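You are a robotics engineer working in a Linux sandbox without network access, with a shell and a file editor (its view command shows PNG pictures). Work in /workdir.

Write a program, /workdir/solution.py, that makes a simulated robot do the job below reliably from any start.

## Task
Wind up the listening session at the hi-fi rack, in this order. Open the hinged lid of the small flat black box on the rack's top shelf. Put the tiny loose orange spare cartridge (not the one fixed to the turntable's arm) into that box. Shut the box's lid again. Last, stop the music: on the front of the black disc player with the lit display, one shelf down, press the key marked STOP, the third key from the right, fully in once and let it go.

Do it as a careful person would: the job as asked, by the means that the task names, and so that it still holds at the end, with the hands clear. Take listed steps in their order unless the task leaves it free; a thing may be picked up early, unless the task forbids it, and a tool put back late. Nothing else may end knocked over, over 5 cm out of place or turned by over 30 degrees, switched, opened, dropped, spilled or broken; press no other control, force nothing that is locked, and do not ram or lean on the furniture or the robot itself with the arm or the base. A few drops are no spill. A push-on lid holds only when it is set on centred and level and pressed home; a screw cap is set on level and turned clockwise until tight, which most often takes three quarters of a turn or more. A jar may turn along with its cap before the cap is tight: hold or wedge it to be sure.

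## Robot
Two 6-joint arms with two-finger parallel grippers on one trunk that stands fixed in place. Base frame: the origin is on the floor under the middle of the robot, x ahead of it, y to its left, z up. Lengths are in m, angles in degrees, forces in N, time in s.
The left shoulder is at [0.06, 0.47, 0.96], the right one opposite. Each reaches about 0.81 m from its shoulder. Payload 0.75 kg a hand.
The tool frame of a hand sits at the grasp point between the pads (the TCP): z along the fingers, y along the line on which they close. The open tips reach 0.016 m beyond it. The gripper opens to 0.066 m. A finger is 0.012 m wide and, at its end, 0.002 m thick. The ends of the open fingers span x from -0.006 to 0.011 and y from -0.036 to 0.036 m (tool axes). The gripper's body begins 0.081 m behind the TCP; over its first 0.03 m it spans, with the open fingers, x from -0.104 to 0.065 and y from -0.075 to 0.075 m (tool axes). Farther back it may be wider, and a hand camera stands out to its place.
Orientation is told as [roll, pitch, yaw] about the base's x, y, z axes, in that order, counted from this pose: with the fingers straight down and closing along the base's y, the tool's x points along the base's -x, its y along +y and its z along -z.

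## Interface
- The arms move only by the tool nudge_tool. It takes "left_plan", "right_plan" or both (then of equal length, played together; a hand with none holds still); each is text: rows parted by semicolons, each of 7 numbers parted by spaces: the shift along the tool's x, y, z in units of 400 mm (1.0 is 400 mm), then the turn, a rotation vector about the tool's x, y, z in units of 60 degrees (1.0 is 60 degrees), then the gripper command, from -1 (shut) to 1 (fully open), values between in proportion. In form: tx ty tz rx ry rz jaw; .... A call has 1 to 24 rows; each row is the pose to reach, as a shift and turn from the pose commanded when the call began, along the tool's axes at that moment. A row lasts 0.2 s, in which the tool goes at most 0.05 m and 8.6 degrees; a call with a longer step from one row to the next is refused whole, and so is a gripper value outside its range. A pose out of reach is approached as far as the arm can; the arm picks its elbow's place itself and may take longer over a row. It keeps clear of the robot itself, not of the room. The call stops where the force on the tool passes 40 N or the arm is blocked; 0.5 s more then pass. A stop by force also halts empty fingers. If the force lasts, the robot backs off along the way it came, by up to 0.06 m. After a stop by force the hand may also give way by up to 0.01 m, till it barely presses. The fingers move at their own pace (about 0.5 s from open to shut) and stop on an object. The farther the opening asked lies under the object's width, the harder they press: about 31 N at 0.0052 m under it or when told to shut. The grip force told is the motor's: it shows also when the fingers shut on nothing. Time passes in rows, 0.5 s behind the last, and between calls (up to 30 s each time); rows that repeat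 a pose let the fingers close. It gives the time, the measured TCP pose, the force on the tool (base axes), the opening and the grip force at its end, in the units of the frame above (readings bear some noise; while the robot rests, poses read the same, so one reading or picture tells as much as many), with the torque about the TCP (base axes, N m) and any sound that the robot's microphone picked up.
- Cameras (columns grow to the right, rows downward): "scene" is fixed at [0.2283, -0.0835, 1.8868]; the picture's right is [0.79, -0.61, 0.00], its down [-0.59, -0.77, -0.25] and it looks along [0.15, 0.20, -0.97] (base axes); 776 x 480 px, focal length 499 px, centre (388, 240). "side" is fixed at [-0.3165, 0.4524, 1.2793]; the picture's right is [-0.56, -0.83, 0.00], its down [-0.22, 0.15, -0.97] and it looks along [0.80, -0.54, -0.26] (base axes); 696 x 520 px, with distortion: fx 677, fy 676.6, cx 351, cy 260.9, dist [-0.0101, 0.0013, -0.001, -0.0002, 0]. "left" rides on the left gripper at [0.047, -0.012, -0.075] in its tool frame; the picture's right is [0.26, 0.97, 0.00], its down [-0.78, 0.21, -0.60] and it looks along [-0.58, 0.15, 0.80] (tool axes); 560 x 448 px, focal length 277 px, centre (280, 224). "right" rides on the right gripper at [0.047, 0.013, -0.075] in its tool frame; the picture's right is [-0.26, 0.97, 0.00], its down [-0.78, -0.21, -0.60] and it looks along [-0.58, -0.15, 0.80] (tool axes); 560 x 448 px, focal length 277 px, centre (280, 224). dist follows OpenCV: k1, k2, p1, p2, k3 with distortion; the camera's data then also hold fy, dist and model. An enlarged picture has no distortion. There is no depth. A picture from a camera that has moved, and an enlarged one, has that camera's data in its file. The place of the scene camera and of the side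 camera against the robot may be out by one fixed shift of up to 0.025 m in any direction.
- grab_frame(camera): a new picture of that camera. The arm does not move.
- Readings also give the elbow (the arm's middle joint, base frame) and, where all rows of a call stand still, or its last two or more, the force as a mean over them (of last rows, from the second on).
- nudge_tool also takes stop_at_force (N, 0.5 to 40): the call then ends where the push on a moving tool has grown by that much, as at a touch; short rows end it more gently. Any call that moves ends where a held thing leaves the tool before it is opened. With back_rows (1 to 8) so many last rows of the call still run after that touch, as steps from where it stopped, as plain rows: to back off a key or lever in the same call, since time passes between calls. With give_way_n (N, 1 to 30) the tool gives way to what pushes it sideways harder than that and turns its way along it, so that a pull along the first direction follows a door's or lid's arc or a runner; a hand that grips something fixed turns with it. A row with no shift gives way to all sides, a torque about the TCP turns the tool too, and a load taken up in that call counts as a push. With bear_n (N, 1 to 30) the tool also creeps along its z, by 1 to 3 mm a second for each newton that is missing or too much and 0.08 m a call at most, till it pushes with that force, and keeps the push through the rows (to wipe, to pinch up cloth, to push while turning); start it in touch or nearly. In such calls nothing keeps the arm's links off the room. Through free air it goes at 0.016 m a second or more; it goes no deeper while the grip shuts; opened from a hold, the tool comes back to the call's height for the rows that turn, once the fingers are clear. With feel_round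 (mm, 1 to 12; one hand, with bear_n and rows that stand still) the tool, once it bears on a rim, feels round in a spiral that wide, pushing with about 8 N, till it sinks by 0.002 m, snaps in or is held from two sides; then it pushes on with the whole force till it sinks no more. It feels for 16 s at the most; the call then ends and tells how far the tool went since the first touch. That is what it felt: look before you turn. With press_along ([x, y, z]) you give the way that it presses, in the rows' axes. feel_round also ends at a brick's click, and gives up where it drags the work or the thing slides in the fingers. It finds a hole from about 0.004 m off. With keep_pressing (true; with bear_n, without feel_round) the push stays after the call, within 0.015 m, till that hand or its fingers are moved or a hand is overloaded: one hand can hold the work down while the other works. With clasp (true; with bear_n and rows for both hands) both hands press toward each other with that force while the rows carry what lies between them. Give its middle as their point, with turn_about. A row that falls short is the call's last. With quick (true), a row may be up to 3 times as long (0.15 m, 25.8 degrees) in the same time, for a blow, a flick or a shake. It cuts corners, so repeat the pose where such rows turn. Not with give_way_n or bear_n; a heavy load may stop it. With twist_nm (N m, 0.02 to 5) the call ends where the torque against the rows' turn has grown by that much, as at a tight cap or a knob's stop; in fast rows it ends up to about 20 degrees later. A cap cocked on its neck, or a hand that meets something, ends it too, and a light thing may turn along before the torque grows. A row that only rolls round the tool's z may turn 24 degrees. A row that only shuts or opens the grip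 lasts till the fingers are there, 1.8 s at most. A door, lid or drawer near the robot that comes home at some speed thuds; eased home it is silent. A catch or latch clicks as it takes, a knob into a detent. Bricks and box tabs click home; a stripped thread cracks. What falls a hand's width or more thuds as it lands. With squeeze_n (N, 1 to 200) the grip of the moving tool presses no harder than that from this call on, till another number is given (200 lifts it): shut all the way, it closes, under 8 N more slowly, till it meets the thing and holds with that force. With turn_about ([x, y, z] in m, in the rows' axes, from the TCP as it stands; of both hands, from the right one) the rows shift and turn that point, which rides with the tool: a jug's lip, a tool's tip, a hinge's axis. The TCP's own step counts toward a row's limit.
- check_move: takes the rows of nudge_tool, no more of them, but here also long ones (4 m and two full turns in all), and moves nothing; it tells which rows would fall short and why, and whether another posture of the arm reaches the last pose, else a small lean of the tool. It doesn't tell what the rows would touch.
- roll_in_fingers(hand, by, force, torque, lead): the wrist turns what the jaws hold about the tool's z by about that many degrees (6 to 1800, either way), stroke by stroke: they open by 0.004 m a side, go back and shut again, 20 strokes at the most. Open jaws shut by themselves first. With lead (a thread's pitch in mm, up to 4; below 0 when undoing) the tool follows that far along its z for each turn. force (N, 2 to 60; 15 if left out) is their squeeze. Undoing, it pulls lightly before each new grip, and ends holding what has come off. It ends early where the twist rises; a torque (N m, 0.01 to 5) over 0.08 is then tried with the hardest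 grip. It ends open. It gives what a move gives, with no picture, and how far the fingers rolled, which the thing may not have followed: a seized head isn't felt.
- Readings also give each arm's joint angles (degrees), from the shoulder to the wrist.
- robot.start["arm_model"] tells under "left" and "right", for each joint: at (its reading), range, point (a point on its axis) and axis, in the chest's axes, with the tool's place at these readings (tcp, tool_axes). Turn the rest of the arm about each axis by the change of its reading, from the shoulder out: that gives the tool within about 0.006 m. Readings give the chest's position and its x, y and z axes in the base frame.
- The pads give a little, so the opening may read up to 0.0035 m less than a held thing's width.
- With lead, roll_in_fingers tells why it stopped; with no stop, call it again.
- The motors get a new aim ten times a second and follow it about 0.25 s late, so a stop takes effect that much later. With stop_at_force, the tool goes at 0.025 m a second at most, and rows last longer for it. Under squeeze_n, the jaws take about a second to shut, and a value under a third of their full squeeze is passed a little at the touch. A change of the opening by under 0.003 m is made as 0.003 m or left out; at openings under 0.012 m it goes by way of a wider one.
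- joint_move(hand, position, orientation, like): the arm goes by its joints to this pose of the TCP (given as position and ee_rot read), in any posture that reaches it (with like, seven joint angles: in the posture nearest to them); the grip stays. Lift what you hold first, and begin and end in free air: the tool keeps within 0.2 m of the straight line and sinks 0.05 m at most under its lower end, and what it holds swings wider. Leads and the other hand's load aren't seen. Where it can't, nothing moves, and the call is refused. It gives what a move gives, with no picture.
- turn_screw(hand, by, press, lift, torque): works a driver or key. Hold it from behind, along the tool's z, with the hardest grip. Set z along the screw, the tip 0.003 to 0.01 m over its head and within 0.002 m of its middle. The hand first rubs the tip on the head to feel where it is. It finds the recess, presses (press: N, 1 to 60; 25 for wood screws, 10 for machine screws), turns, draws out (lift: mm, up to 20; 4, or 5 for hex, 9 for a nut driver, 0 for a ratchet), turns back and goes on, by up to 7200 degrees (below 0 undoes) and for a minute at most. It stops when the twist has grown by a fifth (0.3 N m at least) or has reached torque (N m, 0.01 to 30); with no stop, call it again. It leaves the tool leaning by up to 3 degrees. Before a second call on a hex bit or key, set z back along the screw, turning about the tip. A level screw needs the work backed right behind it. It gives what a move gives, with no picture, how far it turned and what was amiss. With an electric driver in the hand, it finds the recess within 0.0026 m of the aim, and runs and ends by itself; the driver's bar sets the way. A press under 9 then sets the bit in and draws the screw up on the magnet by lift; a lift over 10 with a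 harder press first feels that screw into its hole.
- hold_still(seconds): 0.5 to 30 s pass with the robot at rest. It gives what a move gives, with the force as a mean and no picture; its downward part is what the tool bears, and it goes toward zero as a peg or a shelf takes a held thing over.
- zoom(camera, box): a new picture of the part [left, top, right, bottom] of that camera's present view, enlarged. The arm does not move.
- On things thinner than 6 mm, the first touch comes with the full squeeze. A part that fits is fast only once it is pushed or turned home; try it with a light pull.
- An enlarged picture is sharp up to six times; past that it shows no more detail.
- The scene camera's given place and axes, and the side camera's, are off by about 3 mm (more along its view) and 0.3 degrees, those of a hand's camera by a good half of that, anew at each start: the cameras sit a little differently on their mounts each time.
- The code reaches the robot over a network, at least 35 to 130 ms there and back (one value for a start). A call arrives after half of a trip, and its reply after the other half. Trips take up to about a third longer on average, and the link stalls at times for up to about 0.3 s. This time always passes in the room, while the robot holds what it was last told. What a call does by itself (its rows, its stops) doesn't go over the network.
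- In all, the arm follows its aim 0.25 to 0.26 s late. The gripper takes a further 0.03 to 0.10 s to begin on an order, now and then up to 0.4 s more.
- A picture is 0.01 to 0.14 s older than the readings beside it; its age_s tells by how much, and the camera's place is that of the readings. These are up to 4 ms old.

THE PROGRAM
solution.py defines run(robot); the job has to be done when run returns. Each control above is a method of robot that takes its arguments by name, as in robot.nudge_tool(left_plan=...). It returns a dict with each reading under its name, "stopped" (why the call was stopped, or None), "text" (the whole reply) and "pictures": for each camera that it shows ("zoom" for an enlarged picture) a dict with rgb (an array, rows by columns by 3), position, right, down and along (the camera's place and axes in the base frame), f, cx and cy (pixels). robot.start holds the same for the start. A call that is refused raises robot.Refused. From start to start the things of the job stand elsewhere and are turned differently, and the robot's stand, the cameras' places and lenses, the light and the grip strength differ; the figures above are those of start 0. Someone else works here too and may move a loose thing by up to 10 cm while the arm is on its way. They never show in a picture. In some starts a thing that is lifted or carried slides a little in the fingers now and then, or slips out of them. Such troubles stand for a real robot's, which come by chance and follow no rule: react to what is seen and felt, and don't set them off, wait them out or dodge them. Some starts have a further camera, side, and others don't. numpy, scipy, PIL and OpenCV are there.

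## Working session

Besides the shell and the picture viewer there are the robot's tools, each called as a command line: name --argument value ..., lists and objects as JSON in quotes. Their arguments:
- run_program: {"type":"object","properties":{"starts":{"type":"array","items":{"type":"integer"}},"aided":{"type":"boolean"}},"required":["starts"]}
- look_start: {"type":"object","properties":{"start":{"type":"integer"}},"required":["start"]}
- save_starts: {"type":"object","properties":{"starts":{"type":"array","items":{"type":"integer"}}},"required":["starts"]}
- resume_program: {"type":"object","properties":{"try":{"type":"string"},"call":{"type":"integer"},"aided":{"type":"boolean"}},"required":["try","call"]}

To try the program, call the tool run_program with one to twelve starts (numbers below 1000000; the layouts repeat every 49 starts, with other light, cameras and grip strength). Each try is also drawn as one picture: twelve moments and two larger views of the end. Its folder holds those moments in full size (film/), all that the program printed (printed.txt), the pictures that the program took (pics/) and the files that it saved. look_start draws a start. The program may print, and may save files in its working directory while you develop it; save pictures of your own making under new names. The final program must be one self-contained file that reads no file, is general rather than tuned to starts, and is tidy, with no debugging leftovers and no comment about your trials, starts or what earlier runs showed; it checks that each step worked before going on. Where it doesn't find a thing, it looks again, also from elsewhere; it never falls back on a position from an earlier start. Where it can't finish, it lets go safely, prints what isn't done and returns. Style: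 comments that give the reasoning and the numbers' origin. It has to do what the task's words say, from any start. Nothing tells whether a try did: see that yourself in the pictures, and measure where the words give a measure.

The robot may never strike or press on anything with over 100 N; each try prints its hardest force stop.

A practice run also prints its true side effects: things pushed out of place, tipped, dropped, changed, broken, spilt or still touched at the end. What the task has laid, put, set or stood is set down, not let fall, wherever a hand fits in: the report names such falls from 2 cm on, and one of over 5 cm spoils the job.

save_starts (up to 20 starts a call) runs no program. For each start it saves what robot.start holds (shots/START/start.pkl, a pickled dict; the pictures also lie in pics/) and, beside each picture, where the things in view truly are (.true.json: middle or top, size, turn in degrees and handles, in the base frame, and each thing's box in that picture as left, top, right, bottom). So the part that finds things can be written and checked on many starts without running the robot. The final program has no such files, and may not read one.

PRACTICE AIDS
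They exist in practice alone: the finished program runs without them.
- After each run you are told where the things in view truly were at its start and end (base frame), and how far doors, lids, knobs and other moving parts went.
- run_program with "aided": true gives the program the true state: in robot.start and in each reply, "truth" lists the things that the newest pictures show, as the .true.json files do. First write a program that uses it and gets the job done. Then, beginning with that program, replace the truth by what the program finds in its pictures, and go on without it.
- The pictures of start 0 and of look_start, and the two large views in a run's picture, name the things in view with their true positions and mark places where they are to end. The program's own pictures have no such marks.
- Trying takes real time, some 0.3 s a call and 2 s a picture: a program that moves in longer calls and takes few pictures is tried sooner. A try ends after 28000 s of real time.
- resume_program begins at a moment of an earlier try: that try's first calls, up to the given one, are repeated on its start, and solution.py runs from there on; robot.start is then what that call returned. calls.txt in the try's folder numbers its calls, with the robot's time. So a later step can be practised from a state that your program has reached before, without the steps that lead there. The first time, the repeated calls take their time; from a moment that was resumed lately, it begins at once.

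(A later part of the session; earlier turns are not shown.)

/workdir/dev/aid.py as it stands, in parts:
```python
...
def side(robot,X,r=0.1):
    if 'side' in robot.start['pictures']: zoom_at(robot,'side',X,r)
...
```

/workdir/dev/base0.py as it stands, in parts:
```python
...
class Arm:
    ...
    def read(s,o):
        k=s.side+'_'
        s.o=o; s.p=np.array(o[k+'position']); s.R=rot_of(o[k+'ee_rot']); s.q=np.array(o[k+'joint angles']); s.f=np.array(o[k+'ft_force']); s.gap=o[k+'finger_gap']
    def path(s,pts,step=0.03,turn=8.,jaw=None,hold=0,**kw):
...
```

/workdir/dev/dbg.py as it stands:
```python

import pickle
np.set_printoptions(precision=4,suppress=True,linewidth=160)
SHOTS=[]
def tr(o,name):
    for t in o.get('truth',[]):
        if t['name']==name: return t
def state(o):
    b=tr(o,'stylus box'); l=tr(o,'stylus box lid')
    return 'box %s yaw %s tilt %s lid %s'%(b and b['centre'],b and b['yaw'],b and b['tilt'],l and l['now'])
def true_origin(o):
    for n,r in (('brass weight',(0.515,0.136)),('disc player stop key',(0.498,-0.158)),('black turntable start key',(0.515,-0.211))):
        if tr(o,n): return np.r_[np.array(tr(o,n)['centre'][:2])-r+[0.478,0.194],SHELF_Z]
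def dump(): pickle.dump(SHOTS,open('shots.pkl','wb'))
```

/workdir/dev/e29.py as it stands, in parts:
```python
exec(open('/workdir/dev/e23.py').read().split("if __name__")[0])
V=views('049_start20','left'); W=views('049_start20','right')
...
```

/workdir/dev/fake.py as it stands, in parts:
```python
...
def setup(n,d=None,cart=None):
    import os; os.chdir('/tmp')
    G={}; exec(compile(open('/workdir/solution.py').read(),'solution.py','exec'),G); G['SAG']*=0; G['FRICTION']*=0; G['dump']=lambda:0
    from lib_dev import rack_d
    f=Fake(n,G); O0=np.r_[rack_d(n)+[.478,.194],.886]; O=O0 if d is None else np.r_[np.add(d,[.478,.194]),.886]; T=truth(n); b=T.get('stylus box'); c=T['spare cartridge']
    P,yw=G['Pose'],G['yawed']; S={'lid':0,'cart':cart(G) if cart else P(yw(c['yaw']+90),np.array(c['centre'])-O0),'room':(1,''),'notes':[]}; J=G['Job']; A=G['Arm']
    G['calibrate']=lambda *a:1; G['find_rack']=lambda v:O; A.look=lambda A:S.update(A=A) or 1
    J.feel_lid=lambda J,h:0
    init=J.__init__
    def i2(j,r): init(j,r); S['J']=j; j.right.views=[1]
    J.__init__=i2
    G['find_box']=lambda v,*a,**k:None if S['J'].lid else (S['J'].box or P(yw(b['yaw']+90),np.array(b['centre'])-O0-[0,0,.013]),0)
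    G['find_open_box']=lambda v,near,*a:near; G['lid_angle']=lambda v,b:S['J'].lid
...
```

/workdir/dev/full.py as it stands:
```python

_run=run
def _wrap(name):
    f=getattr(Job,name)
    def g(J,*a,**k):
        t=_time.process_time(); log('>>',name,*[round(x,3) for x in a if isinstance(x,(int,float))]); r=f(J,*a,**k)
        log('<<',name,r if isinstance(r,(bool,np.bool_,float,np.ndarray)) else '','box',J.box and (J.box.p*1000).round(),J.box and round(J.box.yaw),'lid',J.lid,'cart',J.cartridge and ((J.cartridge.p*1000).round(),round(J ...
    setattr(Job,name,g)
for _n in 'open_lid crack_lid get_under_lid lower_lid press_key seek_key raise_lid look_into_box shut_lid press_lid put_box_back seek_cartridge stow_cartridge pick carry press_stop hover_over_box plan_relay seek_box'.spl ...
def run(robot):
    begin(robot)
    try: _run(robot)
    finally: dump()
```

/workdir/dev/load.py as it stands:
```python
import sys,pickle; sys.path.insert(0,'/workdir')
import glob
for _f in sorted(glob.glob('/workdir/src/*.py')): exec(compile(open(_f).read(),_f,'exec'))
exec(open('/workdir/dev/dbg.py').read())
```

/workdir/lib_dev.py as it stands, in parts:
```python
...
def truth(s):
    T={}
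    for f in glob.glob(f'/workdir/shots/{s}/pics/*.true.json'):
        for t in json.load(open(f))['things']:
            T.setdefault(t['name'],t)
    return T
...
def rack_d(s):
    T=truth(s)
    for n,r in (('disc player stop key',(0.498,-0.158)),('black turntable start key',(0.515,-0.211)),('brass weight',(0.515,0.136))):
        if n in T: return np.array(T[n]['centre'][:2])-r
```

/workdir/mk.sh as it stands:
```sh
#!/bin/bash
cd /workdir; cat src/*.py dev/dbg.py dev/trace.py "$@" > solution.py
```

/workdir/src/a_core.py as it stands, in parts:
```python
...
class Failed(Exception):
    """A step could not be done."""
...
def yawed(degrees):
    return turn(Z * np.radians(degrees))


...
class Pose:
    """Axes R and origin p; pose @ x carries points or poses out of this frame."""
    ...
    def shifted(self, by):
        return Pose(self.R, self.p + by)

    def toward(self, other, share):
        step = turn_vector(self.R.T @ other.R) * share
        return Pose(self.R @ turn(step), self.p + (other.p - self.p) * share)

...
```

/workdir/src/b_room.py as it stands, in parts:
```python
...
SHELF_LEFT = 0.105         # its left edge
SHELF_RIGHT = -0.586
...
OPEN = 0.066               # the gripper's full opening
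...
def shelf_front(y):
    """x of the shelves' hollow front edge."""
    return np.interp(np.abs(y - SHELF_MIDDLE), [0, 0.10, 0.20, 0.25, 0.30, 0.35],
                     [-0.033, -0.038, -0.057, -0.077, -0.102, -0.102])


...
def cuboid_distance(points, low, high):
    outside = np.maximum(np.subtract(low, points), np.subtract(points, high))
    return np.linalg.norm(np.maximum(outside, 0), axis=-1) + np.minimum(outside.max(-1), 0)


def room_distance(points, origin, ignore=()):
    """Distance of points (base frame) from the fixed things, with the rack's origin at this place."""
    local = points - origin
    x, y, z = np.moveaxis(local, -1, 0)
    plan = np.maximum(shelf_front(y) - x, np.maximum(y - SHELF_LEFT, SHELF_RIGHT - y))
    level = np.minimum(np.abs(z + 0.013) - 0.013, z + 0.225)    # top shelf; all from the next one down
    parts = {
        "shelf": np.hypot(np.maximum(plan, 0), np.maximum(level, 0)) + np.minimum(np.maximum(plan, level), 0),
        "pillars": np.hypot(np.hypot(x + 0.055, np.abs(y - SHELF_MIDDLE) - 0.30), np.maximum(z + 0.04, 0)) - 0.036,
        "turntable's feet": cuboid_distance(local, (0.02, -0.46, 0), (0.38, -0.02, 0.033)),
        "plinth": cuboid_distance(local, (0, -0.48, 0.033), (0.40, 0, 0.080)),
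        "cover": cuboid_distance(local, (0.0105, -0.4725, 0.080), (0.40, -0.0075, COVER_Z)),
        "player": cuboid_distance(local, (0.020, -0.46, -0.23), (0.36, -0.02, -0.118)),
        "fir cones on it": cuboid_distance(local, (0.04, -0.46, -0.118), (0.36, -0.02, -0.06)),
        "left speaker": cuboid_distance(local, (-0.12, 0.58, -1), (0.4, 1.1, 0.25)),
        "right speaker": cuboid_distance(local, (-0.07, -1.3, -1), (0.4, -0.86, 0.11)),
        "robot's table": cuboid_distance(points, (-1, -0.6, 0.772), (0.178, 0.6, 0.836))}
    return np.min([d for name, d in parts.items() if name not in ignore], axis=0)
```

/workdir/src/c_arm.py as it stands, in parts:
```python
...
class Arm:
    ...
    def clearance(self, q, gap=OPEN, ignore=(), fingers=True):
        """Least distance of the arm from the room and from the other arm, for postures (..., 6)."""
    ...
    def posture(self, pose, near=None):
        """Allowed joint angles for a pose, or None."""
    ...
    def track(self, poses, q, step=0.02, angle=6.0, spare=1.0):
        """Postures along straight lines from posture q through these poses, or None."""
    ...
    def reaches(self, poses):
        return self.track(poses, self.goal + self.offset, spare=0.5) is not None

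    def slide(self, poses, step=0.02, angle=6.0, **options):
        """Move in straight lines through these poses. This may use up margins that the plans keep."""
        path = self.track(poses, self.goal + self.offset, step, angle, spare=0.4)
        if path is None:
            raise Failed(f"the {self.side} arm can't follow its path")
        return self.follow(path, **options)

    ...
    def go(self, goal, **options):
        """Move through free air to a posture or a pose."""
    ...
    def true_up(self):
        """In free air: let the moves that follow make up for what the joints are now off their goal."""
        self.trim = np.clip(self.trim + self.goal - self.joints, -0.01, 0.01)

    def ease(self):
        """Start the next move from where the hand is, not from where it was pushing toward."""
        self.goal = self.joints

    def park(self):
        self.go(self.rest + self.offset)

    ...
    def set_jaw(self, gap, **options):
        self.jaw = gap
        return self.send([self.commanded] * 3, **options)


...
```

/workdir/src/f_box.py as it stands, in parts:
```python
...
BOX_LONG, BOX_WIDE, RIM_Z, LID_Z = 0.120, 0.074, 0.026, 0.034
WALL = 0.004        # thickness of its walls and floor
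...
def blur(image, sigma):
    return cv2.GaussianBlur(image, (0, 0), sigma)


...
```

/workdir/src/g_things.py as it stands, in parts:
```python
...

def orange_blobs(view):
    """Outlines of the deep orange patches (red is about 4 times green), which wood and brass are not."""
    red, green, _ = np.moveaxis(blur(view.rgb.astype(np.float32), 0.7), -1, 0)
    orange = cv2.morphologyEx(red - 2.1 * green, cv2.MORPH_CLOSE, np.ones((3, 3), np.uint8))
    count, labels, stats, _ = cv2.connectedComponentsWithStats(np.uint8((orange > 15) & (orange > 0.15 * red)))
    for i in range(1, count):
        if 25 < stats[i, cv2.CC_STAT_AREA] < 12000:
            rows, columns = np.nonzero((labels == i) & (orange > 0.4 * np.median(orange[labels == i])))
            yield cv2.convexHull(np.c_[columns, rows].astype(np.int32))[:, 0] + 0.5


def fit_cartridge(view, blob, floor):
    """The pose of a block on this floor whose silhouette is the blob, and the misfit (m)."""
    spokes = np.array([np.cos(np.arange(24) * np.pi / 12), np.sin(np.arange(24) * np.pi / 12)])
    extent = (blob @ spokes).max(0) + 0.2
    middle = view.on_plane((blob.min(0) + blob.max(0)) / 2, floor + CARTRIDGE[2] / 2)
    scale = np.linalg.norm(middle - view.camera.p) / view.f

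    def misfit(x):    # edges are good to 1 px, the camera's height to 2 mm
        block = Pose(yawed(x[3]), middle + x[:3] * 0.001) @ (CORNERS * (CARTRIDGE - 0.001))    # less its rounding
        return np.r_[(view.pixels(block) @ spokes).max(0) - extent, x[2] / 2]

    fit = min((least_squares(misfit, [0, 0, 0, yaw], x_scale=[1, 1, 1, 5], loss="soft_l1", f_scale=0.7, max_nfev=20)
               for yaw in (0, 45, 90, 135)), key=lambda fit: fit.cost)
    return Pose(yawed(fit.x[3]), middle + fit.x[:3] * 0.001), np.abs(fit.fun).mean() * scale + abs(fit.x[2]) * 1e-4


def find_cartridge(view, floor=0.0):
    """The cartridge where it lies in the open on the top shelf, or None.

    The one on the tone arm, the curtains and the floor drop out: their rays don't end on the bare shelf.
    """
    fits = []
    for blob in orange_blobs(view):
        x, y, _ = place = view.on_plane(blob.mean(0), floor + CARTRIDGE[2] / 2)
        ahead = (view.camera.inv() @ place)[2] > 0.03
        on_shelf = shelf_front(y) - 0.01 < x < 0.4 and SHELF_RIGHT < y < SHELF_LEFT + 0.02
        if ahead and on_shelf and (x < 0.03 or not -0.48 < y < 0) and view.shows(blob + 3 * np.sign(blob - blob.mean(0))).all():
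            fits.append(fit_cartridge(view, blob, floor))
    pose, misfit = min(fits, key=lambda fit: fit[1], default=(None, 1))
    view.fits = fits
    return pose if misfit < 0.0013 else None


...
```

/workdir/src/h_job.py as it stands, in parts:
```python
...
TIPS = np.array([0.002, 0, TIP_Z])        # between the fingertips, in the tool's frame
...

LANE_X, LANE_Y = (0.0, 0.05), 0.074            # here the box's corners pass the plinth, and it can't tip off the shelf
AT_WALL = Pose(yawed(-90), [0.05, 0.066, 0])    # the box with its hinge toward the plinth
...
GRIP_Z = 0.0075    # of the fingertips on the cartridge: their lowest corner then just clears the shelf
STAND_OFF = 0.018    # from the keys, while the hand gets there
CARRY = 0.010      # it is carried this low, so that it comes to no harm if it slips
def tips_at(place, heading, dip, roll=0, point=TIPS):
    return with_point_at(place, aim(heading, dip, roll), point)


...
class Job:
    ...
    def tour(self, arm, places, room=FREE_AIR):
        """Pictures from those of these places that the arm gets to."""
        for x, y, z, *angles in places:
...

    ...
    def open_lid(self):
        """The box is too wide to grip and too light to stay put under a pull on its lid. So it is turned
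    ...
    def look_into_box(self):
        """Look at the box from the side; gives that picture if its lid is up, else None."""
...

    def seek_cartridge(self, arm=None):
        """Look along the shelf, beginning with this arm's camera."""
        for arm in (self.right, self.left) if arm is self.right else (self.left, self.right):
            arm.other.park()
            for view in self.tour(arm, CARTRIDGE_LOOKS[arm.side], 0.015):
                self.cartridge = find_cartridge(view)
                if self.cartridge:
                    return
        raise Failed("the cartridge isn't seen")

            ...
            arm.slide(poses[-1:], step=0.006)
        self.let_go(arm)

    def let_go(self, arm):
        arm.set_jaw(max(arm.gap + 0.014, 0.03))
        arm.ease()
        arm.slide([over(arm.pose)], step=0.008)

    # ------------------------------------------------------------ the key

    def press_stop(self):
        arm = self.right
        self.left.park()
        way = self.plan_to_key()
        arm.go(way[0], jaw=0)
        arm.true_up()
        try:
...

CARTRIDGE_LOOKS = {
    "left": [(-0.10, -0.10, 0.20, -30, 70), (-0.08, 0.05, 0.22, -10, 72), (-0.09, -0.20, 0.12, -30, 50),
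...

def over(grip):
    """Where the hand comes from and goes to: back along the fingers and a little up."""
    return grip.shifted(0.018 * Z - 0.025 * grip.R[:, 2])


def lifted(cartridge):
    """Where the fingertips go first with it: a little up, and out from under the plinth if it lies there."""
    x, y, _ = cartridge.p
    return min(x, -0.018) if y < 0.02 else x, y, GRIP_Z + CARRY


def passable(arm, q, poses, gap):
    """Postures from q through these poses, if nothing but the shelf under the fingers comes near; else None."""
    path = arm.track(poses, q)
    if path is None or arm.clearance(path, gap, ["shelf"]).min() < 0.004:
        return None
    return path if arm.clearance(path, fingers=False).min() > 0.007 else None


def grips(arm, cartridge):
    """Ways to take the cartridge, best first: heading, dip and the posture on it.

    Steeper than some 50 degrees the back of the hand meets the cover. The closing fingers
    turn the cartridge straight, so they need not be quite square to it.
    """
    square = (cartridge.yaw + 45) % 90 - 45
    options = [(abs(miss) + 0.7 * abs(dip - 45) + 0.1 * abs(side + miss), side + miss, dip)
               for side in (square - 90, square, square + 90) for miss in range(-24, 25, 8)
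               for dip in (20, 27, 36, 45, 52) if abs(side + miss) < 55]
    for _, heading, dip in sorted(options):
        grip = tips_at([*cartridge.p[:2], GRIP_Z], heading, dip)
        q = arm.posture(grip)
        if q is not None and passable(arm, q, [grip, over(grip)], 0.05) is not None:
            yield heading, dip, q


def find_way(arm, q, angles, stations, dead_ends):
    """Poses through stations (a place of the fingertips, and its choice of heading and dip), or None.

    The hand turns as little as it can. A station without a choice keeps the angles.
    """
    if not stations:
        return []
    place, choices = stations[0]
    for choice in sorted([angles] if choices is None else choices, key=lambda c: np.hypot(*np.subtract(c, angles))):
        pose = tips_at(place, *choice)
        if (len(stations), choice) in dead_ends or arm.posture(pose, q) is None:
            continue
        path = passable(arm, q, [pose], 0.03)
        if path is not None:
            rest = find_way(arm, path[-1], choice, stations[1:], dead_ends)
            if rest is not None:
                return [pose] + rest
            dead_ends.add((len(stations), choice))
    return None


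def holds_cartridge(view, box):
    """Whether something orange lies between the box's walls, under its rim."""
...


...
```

View /workdir/pics/m.png

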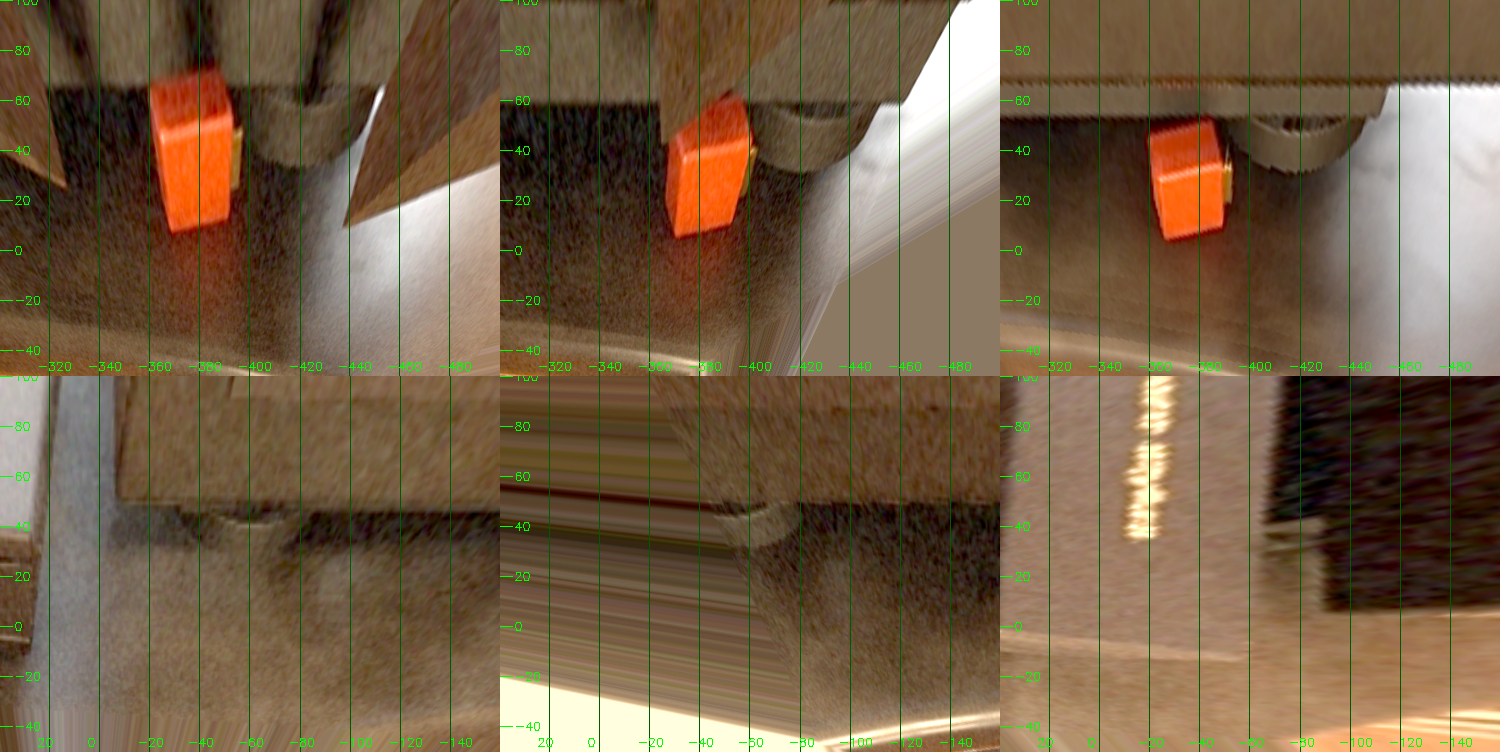

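```bash
cd /workdir; python3 - <<'E'
import re
s=open('src/b_room.py').read()
s=s.replace('''"turntable's feet": cuboid_distance(local, (0.02, -0.46, 0), (0.38, -0.02, 0.033)),''','''"turntable's feet": cuboid_distance(local, (0.032, -0.448, 0), (0.37, -0.032, 0.033)),''')
open('src/b_room.py','w').write(s)
s=open('src/g_things.py').read()
old=s[s.index('def orange_blobs'):s.index('def fit_cartridge')]
new='''def orange_blobs(view):
    """Outlines of the deep orange patches (red is about 4 times green), which wood and brass are not.

    Only sharp edges count, as the glossy shelf shows a blurred reflection of the same colour.
    """
    red, green, _ = np.moveaxis(blur(view.rgb.astype(np.float32), 0.8), -1, 0)
    orange = cv2.morphologyEx(np.maximum(red - 2.1 * green, 0), cv2.MORPH_CLOSE, np.ones((3, 3), np.uint8))
    high, low = (spread(orange, np.ones((5, 5), np.uint8)) for spread in (cv2.dilate, cv2.erode))
    count, labels, stats, _ = cv2.connectedComponentsWithStats(np.uint8((orange > 12) & (orange > 0.15 * red)))
    for i in range(1, count):
        if 25 < stats[i, cv2.CC_STAT_AREA] < 12000:
            sharp = high - low > 0.35 * np.percentile(orange[labels == i], 90)
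            rows, columns = np.nonzero((labels == i) & sharp & (orange > 0.45 * high + 0.55 * low))
            if len(rows) > 10:
                yield cv2.convexHull(np.c_[columns, rows].astype(np.int32))[:, 0] + 0.5


'''
s=s.replace(old,new); open('src/g_things.py','w').write(s)
E
./mk.sh dev/full.py; cat > dev/e32.py <<'E'
import sys; sys.path.insert(0,'/workdir/dev'); sys.path.insert(0,'/workdir')
from fake import *
from lib_dev import rack_d
import os
if len(sys.argv)==1:
  for n in range(30):
    try: c=truth(n)['spare cartridge']; d=rack_d(n); print(n,d.round(2),(np.array(c['centre'][:2])-d-[.478,.194]).round(3),c['yaw'])
    except Exception as e: print(n,repr(e))
  sys.exit()
for dx in map(float,sys.argv[1:]):
  for dy in (-.15,-.05,.1):
    G,f,S,O=setup(0,(dx,dy)); G['begin'](f); J=G['Job'](f); J.left.origin=J.right.origin=O; out=[]
    for y in (-.44,-.36,-.28,-.2,-.12,-.07):
        s=''
        for A in (J.left,J.right):
            best=None
            for x in (.026,.022,.018,.014,.01,.005,0):
                for dip in (8,12,16,20,27,36):
                    for h in (0,12,-12,24,-24):
                        g=G['tips_at']([x,y,.0065],h,dip); q=A.posture(g)
                        if q is None: continue
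                        p=A.track([g,g.shifted([-x-.025,0,0]),G['over'](g.shifted([-x-.02,0,0]))],q)
                        if p is None or A.clearance(p,.045,['shelf']).min()<0.001 or A.clearance(p,fingers=False).min()<.007: continue
                        best=(x,h,dip); break
                    if best: break
                if best: break
            s+=' %s%-10s'%(A.side[0],'-' if not best else '%d h%d d%d'%(best[0]*1000,*best[1:]))
        out.append(s)
    print(dx,dy,'|'.join(out),flush=True)
E
python3 dev/e32.py; export OMP_NUM_THREADS=1 OPENBLAS_NUM_THREADS=1; (python3 dev/e32.py -0.15 -0.1 -0.05 > /tmp/o1.txt & python3 dev/e32.py 0 0.05 > /tmp/o2.txt; wait); cat /tmp/o1.txt /tmp/o2.txt
```

```text
0 [0. 0.] [-0.025 -0.32 ] -163.0
1 [ 0.   -0.05] [-0.029 -0.323] 110.0
2 [-0.1 -0.1] [-0.021 -0.274] -90.0
3 [0.   0.05] [-0.026 -0.319] 14.0
4 [ 0.   -0.05] [-0.026 -0.303] -14.0
5 [-0.15  0.05] [-0.021 -0.274] -90.0
6 [0.05 0.05] [-0.025 -0.31 ] 1.0
7 [-0.1 -0.1] [-0.021 -0.274] -90.0
8 [0. 0.] [-0.025 -0.354] -21.0
9 [-0.05 -0.05] [-0.021 -0.274] -90.0
10 [0. 0.] [-0.024 -0.289] 169.0
11 [0. 0.] [-0.024 -0.312] -174.0
12 [0. 0.] [-0.027 -0.366] 161.0
13 [-0.05 -0.05] [-0.026 -0.227] -7.0
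14 [0. 0.] [-0.021 -0.274] -90.0
15 [0.   0.05] [-0.027 -0.175] 94.0
16 [0.05 0.05] [-0.027 -0.196] 1.0
17 [0.   0.05] [-0.026 -0.24 ] -175.0
18 [-0.15 -0.05] [-0.024 -0.322] -159.0
19 [-0.05  0.  ] [-0.026 -0.267] 176.0
20 [-0.1  0.1] [-0.024 -0.325] -168.0
21 [-0.15 -0.05] [-0.024 -0.316] -166.0
22 [0.05 0.  ] [-0.022 -0.158] -5.0
23 [-0.05 -0.05] [-0.021 -0.274] -90.0
24 [-0.05 -0.15] [-0.022 -0.349] -2.0
25 [ 0.05 -0.05] [-0.024 -0.268] 179.0
26 [-0.05  0.05] [-0.025 -0.36 ] 164.0
27 [0.05 0.  ] [-0.021 -0.274] -90.0
28 [ 0.   -0.05] [-0.021 -0.274] -90.0
29 [ 0.05 -0.05] [-0.028 -0.374] -12.0
-0.15 -0.15  l-          r14 h-12 d20| l-          r22 h0 d20 | l-          r22 h0 d8  | l14 h-12 d16 r22 h0 d8  | l22 h0 d20  r22 h0 d20 | l18 h0 d20  r18 h0 d20 
-0.15 -0.05  l-          r14 h-12 d20| l-          r22 h0 d20 | l18 h-12 d8 r22 h0 d8  | l22 h0 d8   r22 h0 d8  | l22 h0 d20  r22 h0 d20 | l18 h0 d20  r18 h0 d20 
-0.15 0.1  l14 h-12 d20 r14 h-12 d20| l22 h0 d20  r22 h0 d20 | l22 h0 d8   r22 h0 d8  | l22 h0 d8   r22 h0 d8  | l22 h0 d20  r5 h24 d8  | l18 h0 d20  r-         
-0.1 -0.15  l-          r14 h-12 d20| l-          r22 h0 d20 | l-          r22 h0 d8  | l5 h-24 d12 r22 h0 d8  | l22 h0 d20  r22 h0 d20 | l18 h0 d20  r18 h0 d20 
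-0.1 -0.05  l-          r14 h-12 d20| l-          r22 h0 d20 | l18 h-12 d8 r22 h0 d8  | l22 h0 d8   r22 h0 d8  | l22 h0 d20  r22 h0 d20 | l18 h0 d20  r18 h0 d20 
-0.1 0.1  l14 h-12 d20 r14 h-12 d20| l22 h0 d20  r22 h0 d20 | l22 h0 d8   r22 h0 d8  | l22 h0 d8   r22 h0 d8  | l22 h0 d20  r5 h24 d8  | l18 h0 d20  r-         
-0.05 -0.15  l-          r14 h-12 d20| l-          r22 h0 d20 | l-          r22 h0 d8  | l5 h-24 d12 r22 h0 d8  | l22 h0 d20  r22 h0 d20 | l18 h0 d20  r18 h0 d20 
-0.05 -0.05  l-          r14 h-12 d20| l-          r22 h0 d20 | l14 h-12 d20 r22 h0 d8  | l22 h0 d8   r22 h0 d8  | l22 h0 d20  r22 h0 d20 | l18 h0 d20  r18 h0 d20 
-0.05 0.1  l5 h-24 d20 r14 h-12 d20| l22 h0 d20  r22 h0 d20 | l22 h0 d8   r22 h0 d8  | l22 h0 d8   r18 h12 d8 | l22 h0 d20  r5 h24 d16 | l18 h0 d20  r-         
0.0 -0.15  l-          r14 h-12 d20| l-          r22 h0 d20 | l-          r22 h0 d8  | l5 h-24 d16 r22 h0 d8  | l14 h0 d20  r22 h0 d20 | l18 h0 d20  r18 h0 d20 
0.0 -0.05  l-          r14 h-12 d20| l-          r22 h0 d20 | l10 h-24 d8 r22 h0 d8  | l22 h0 d8   r22 h0 d8  | l22 h0 d20  r22 h0 d20 | l18 h0 d20  r18 h0 d20 
0.0 0.1  l5 h-24 d20 r14 h-12 d20| l22 h0 d20  r22 h0 d20 | l22 h0 d8   r22 h0 d8  | l22 h0 d8   r18 h12 d8 | l22 h0 d20  r-         | l18 h0 d20  r-         
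0.05 -0.15  l-          r14 h-12 d20| l-          r22 h0 d20 | l-          r22 h0 d8  | l-          r22 h0 d8  | l14 h-12 d20 r22 h0 d20 | l18 h0 d20  r18 h0 d20 
0.05 -0.05  l-          r14 h-12 d20| l-          r22 h0 d20 | l-          r22 h0 d8  | l14 h-12 d8 r22 h0 d8  | l22 h0 d20  r22 h0 d20 | l18 h0 d20  r14 h12 d16
0.05 0.1  l-          r14 h-12 d20| l14 h-12 d8 r22 h0 d20 | l22 h0 d8   r22 h0 d8  | l22 h0 d8   r10 h24 d8 | l22 h0 d20  r-         | l18 h0 d20  r-         
```

```bash
cd /workdir; cp -r src src_ctx8; python3 - <<'E'
s=open('src/h_job.py').read()
a=s.index("    def seek_cartridge(self"); b=s.index("    # ------------------------------------------------------------ the key")
new='''    def seek_cartridge(self, arm):
        """Look along the shelf, beginning with this arm's camera."""
        for arm in (arm, arm.other):
            arm.other.park()
            for view in self.tour(arm, CARTRIDGE_LOOKS[arm.side], 0.015):
                self.cartridge = find_cartridge(view)
                if self.cartridge:
                    return
        raise Failed("the cartridge isn't seen")

    def stow_cartridge(self):
        seen = (find_cartridge(view) for view in self.right.views + self.left.views)
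        self.cartridge, arm = next(filter(None, seen), None), self.left
        for _ in range(12):
            if self.cartridge is None:
                self.seek_cartridge(arm)
            plan = self.plan_move(self.cartridge)
            if plan is None:    # seemingly out of reach: see whether it really lies there
                self.cartridge, arm = None, arm.other
                continue
            arm, heading, dip, poses = plan
            if not self.pick(arm, heading, dip):
                continue
            self.carry(arm, poses)
            self.cartridge = Pose(yawed(poses[-1].yaw), poses[-1] @ TIPS)    # the next pick checks on this
            if self.cartridge.p[1] > 0:
                view = self.look_into_box()
                if view and holds_cartridge(view, self.box):
                    return
                self.cartridge = view and find_cartridge(view)
                if not view:
                    self.open_lid()
        raise Failed("the cartridge doesn't get into the box")

    def plan_move(self, cartridge):
        """The next move with the cartridge: the arm, the heading and dip of its grip, and the poses; or None."""
        x, y, _ = cartridge.p
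        planners = [(self.left, self.plan_to_box), (self.right, self.plan_relay)] if x < 0 or y > 0 else []
        if x > -0.016 and y < 0:
            planners += [(arm, plan_pull) for arm in ((self.right, self.left) if y < -0.2 else (self.left, self.right))]
        for arm, planner in planners:
            arm.other.park()
            plan = planner(arm, cartridge)
            if plan:
                return arm, *plan
        return None

    def plan_to_box(self, arm, cartridge):
        """A grip, and the poses that carry the cartridge from there into the box; or None."""
        y = cartridge.p[1]
        low, high = GRIP_Z + CARRY, RIM_Z + 0.02
        inside = self.box.p[:2] + (0.006, 0.012)    # leaves the slanting fingers most room between the walls
        beside = [min(-0.03, self.box.p[0] - 0.08), inside[1] - 0.01]
        for heading, dip, q in grips(arm, cartridge):
            # Only a steeper hand fits into the box. Tilted by under 35 degrees, the cartridge settles flat.
            steep = [(h, d) for d in (62, 55, 68) for h in (-30, -20, -45) if d - dip <= 35]
            free = [(h, d) for h in (15, 0, -15, -30, -45, -60) for d in (27, 36, 45, 55, 65, 72)]
            stations = [(lifted(cartridge), None)]
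            if y < -0.05:
                stations += [((STRIP_X, y + 0.04, low), None), ((-0.023, -0.005, low), free)]
            stations += [((*beside, low + 0.003), free), ((*beside, high), free), ((*inside, high), steep),
                         ((*inside, WALL + 0.009), None)]
            poses = find_way(arm, q, (heading, dip), stations, set())
            if poses:
                return heading, dip, poses
        return None

    def plan_relay(self, arm, cartridge):
        """A grip, and poses that set the cartridge down where the other hand gets it; or None."""
        y = cartridge.p[1]
        for heading, dip, q in grips(arm, cartridge):
            plans = []
            for to in np.arange(-0.04, y + 0.02, -0.025):
                ends = [(h, dip) for h in (0, 15, -15, 30)
                        if next(grips(arm.other, Pose(yawed(h), [STRIP_X, to, 0])), None)]
                stations = [(lifted(cartridge), None), ((STRIP_X, to, GRIP_Z + CARRY), ends),
                            ((STRIP_X, to, GRIP_Z - 0.001), None)]
                poses = find_way(arm, q, (heading, dip), stations, set())
                if poses:
                    plans.append((heading, dip, poses))
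            if plans:
                return plans[len(plans) // 2]    # well within the reach of both
        return None

    def pick(self, arm, heading, dip):
        """Look again from close by, as it may have been moved, and take it; tells whether it is held."""
        expected = self.cartridge
        arm.go(way_to_grip(expected, heading, dip)[0], jaw=OPEN)
        self.cartridge = find_cartridge(arm.look())
        if self.cartridge is None or np.linalg.norm((self.cartridge.p - expected.p)[:2]) > 0.012:
            return False
        way = way_to_grip(self.cartridge, heading, dip)
        if not arm.reaches(way[1:]):
            return False
        arm.slide(way[1:2], step=0.008, jaw=0.05)
        arm.true_up()
        arm.slide(way[2:], step=0.006)
        arm.set_jaw(0)
        if arm.gap > 0.010:    # it is 16 mm wide, and the pads give 3.5 mm
            return True
        arm.set_jaw(0.05)
        arm.slide(way[-2::-1], step=0.008)
        self.cartridge = find_cartridge(arm.look())
        return False

    def carry(self, arm, poses):
        """Carry and set down. The robot ends a move by itself if the thing slips out."""
        stopped = arm.slide(poses[:-1], step=0.012)
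        if not stopped and arm.gap > 0.010:
            arm.true_up()
            arm.slide(poses[-1:], step=0.006)
        self.let_go(arm)

    def let_go(self, arm):
        arm.set_jaw(max(arm.gap + 0.014, 0.03))
        arm.ease()
        arm.slide([over(arm.pose)], step=0.008)

'''
s=s[:a]+new+s[b:]
a=s.index("CARTRIDGE_LOOKS = {"); b=s.index("def find_way(")
new='''def over(grip):
    """Where the hand comes from and goes to: back along the fingers and a little up."""
    return grip.shifted(0.018 * Z - 0.025 * grip.R[:, 2])


def way_to_grip(cartridge, heading, dip):
    """Poses from a close look at the cartridge down to a grip on it. Under the plinth, the way is level."""
    x, y, _ = cartridge.p
    level = max(x + 0.012, 0) if y < 0 else 0
    front = [x - level, y - level * np.tan(np.radians(heading)), GRIP_Z]
    before = tips_at(front, heading, dip)
    look = over(tips_at(front, heading, max(dip, 36)))    # any flatter, the camera is too low to tell the distance
    return [look, before.toward(over(before), 0.5), before, tips_at([x, y, GRIP_Z], heading, dip)]


def lifted(cartridge):
    """Where the fingertips go first with it: a little up, and out from under the plinth if it lies there."""
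    x, y, _ = cartridge.p
    return min(x, -0.018) if y < 0.02 else x, y, GRIP_Z + CARRY


def passable(arm, q, poses, gap, room=0.004):
    """Postures from q through these poses, if nothing but the shelf under the fingers comes near; else None."""
    path = arm.track(poses, q)
    if path is None or arm.clearance(path, gap, ["shelf"]).min() < room:
        return None
    return path if arm.clearance(path, fingers=False).min() > 0.007 else None


def grips(arm, cartridge, dips=(20, 27, 36, 45, 52), room=0.004):
    """Ways to take the cartridge, best first: heading, dip and the posture on it.

    Steeper than some 50 degrees the back of the hand meets the cover. The closing fingers
    turn the cartridge straight, so they need not be quite square to it.
    """
    square = (cartridge.yaw + 45) % 90 - 45
    options = [(abs(miss) + 0.7 * abs(dip - 45) + 0.1 * abs(side + miss), side + miss, dip)
               for side in (square - 90, square, square + 90) for miss in range(-24, 25, 8)
               for dip in dips if abs(side + miss) < 55]
    for _, heading, dip in sorted(options):
        way = way_to_grip(cartridge, heading, dip)[::-1]
        q = arm.posture(way[0])
        if q is not None and passable(arm, q, way, 0.05, room) is not None:
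            yield heading, dip, q


def plan_pull(arm, cartridge):
    """A flat grip, and poses that draw the cartridge out from under the plinth; or None.

    The tapering fingers get some 20 mm under it. Aimed further, they just come to rest against its edge.
    """
    out = [[STRIP_X, cartridge.p[1], z] for z in (GRIP_Z + 0.001, GRIP_Z - 0.001)]
    for room in (0.004, 0.001, -0.002, -0.005, -0.008):
        for heading, dip, q in grips(arm, cartridge, (12, 20, 27, 36), room):
            poses = [tips_at(place, heading, dip) for place in out]
            if passable(arm, q, poses, 0.03, room) is not None:
                return heading, dip, poses
    return None


'''
s=s[:a]+new+s[b:]
s=s.replace('''LANE_X, LANE_Y =''','''# The low looks see under the plinth, the high ones behind the box and over the shelf's ends.
CARTRIDGE_LOOKS = {
    "left": [(-0.09, -0.20, 0.12, -30, 50), (-0.10, -0.04, 0.10, -10, 45), (-0.10, -0.10, 0.20, -30, 70),
             (-0.08, 0.05, 0.22, -10, 72)],
    "right": [(-0.10, -0.40, 0.10, 0, 45), (-0.09, -0.25, 0.10, 25, 45), (-0.09, -0.30, 0.23, 30, 65),
              (-0.08, -0.45, 0.22, 0, 72)]}

LANE_X, LANE_Y =''',1)
s=s.replace('''STAND_OFF = 0.018 ''','''STRIP_X = -0.021    # the strip of shelf before the plinth, 12 mm from its edge where it is narrowest
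STAND_OFF = 0.018 ''',1)
open('src/h_job.py','w').write(s)
s=open('src/g_things.py').read()
s=s.replace("on_shelf = shelf_front(y) - 0.01 < x < 0.4 and SHELF_RIGHT < y < SHELF_LEFT + 0.02","on_shelf = shelf_front(y) - 0.01 < x < 0.4 and -0.52 < y < SHELF_LEFT + 0.02").replace("(x < 0.03 or not -0.48 < y < 0)","(x < 0.05 or y > 0)")
open('src/g_things.py','w').write(s)
E
sed -i 's/hover_over_box plan_relay seek_box/hover_over_box plan_relay plan_move seek_box/' dev/full.py; ./mk.sh dev/full.py
python3 - <<'E'
import sys; sys.path.insert(0,'/workdir')
exec(open('/workdir/dev/load.py').read())
for h,d in ((20,45),(-30,20),(10,60)): print(tips_at([0,0,0],h,d).yaw)
E
```

```text
-160.0
150.0
-170.0
```

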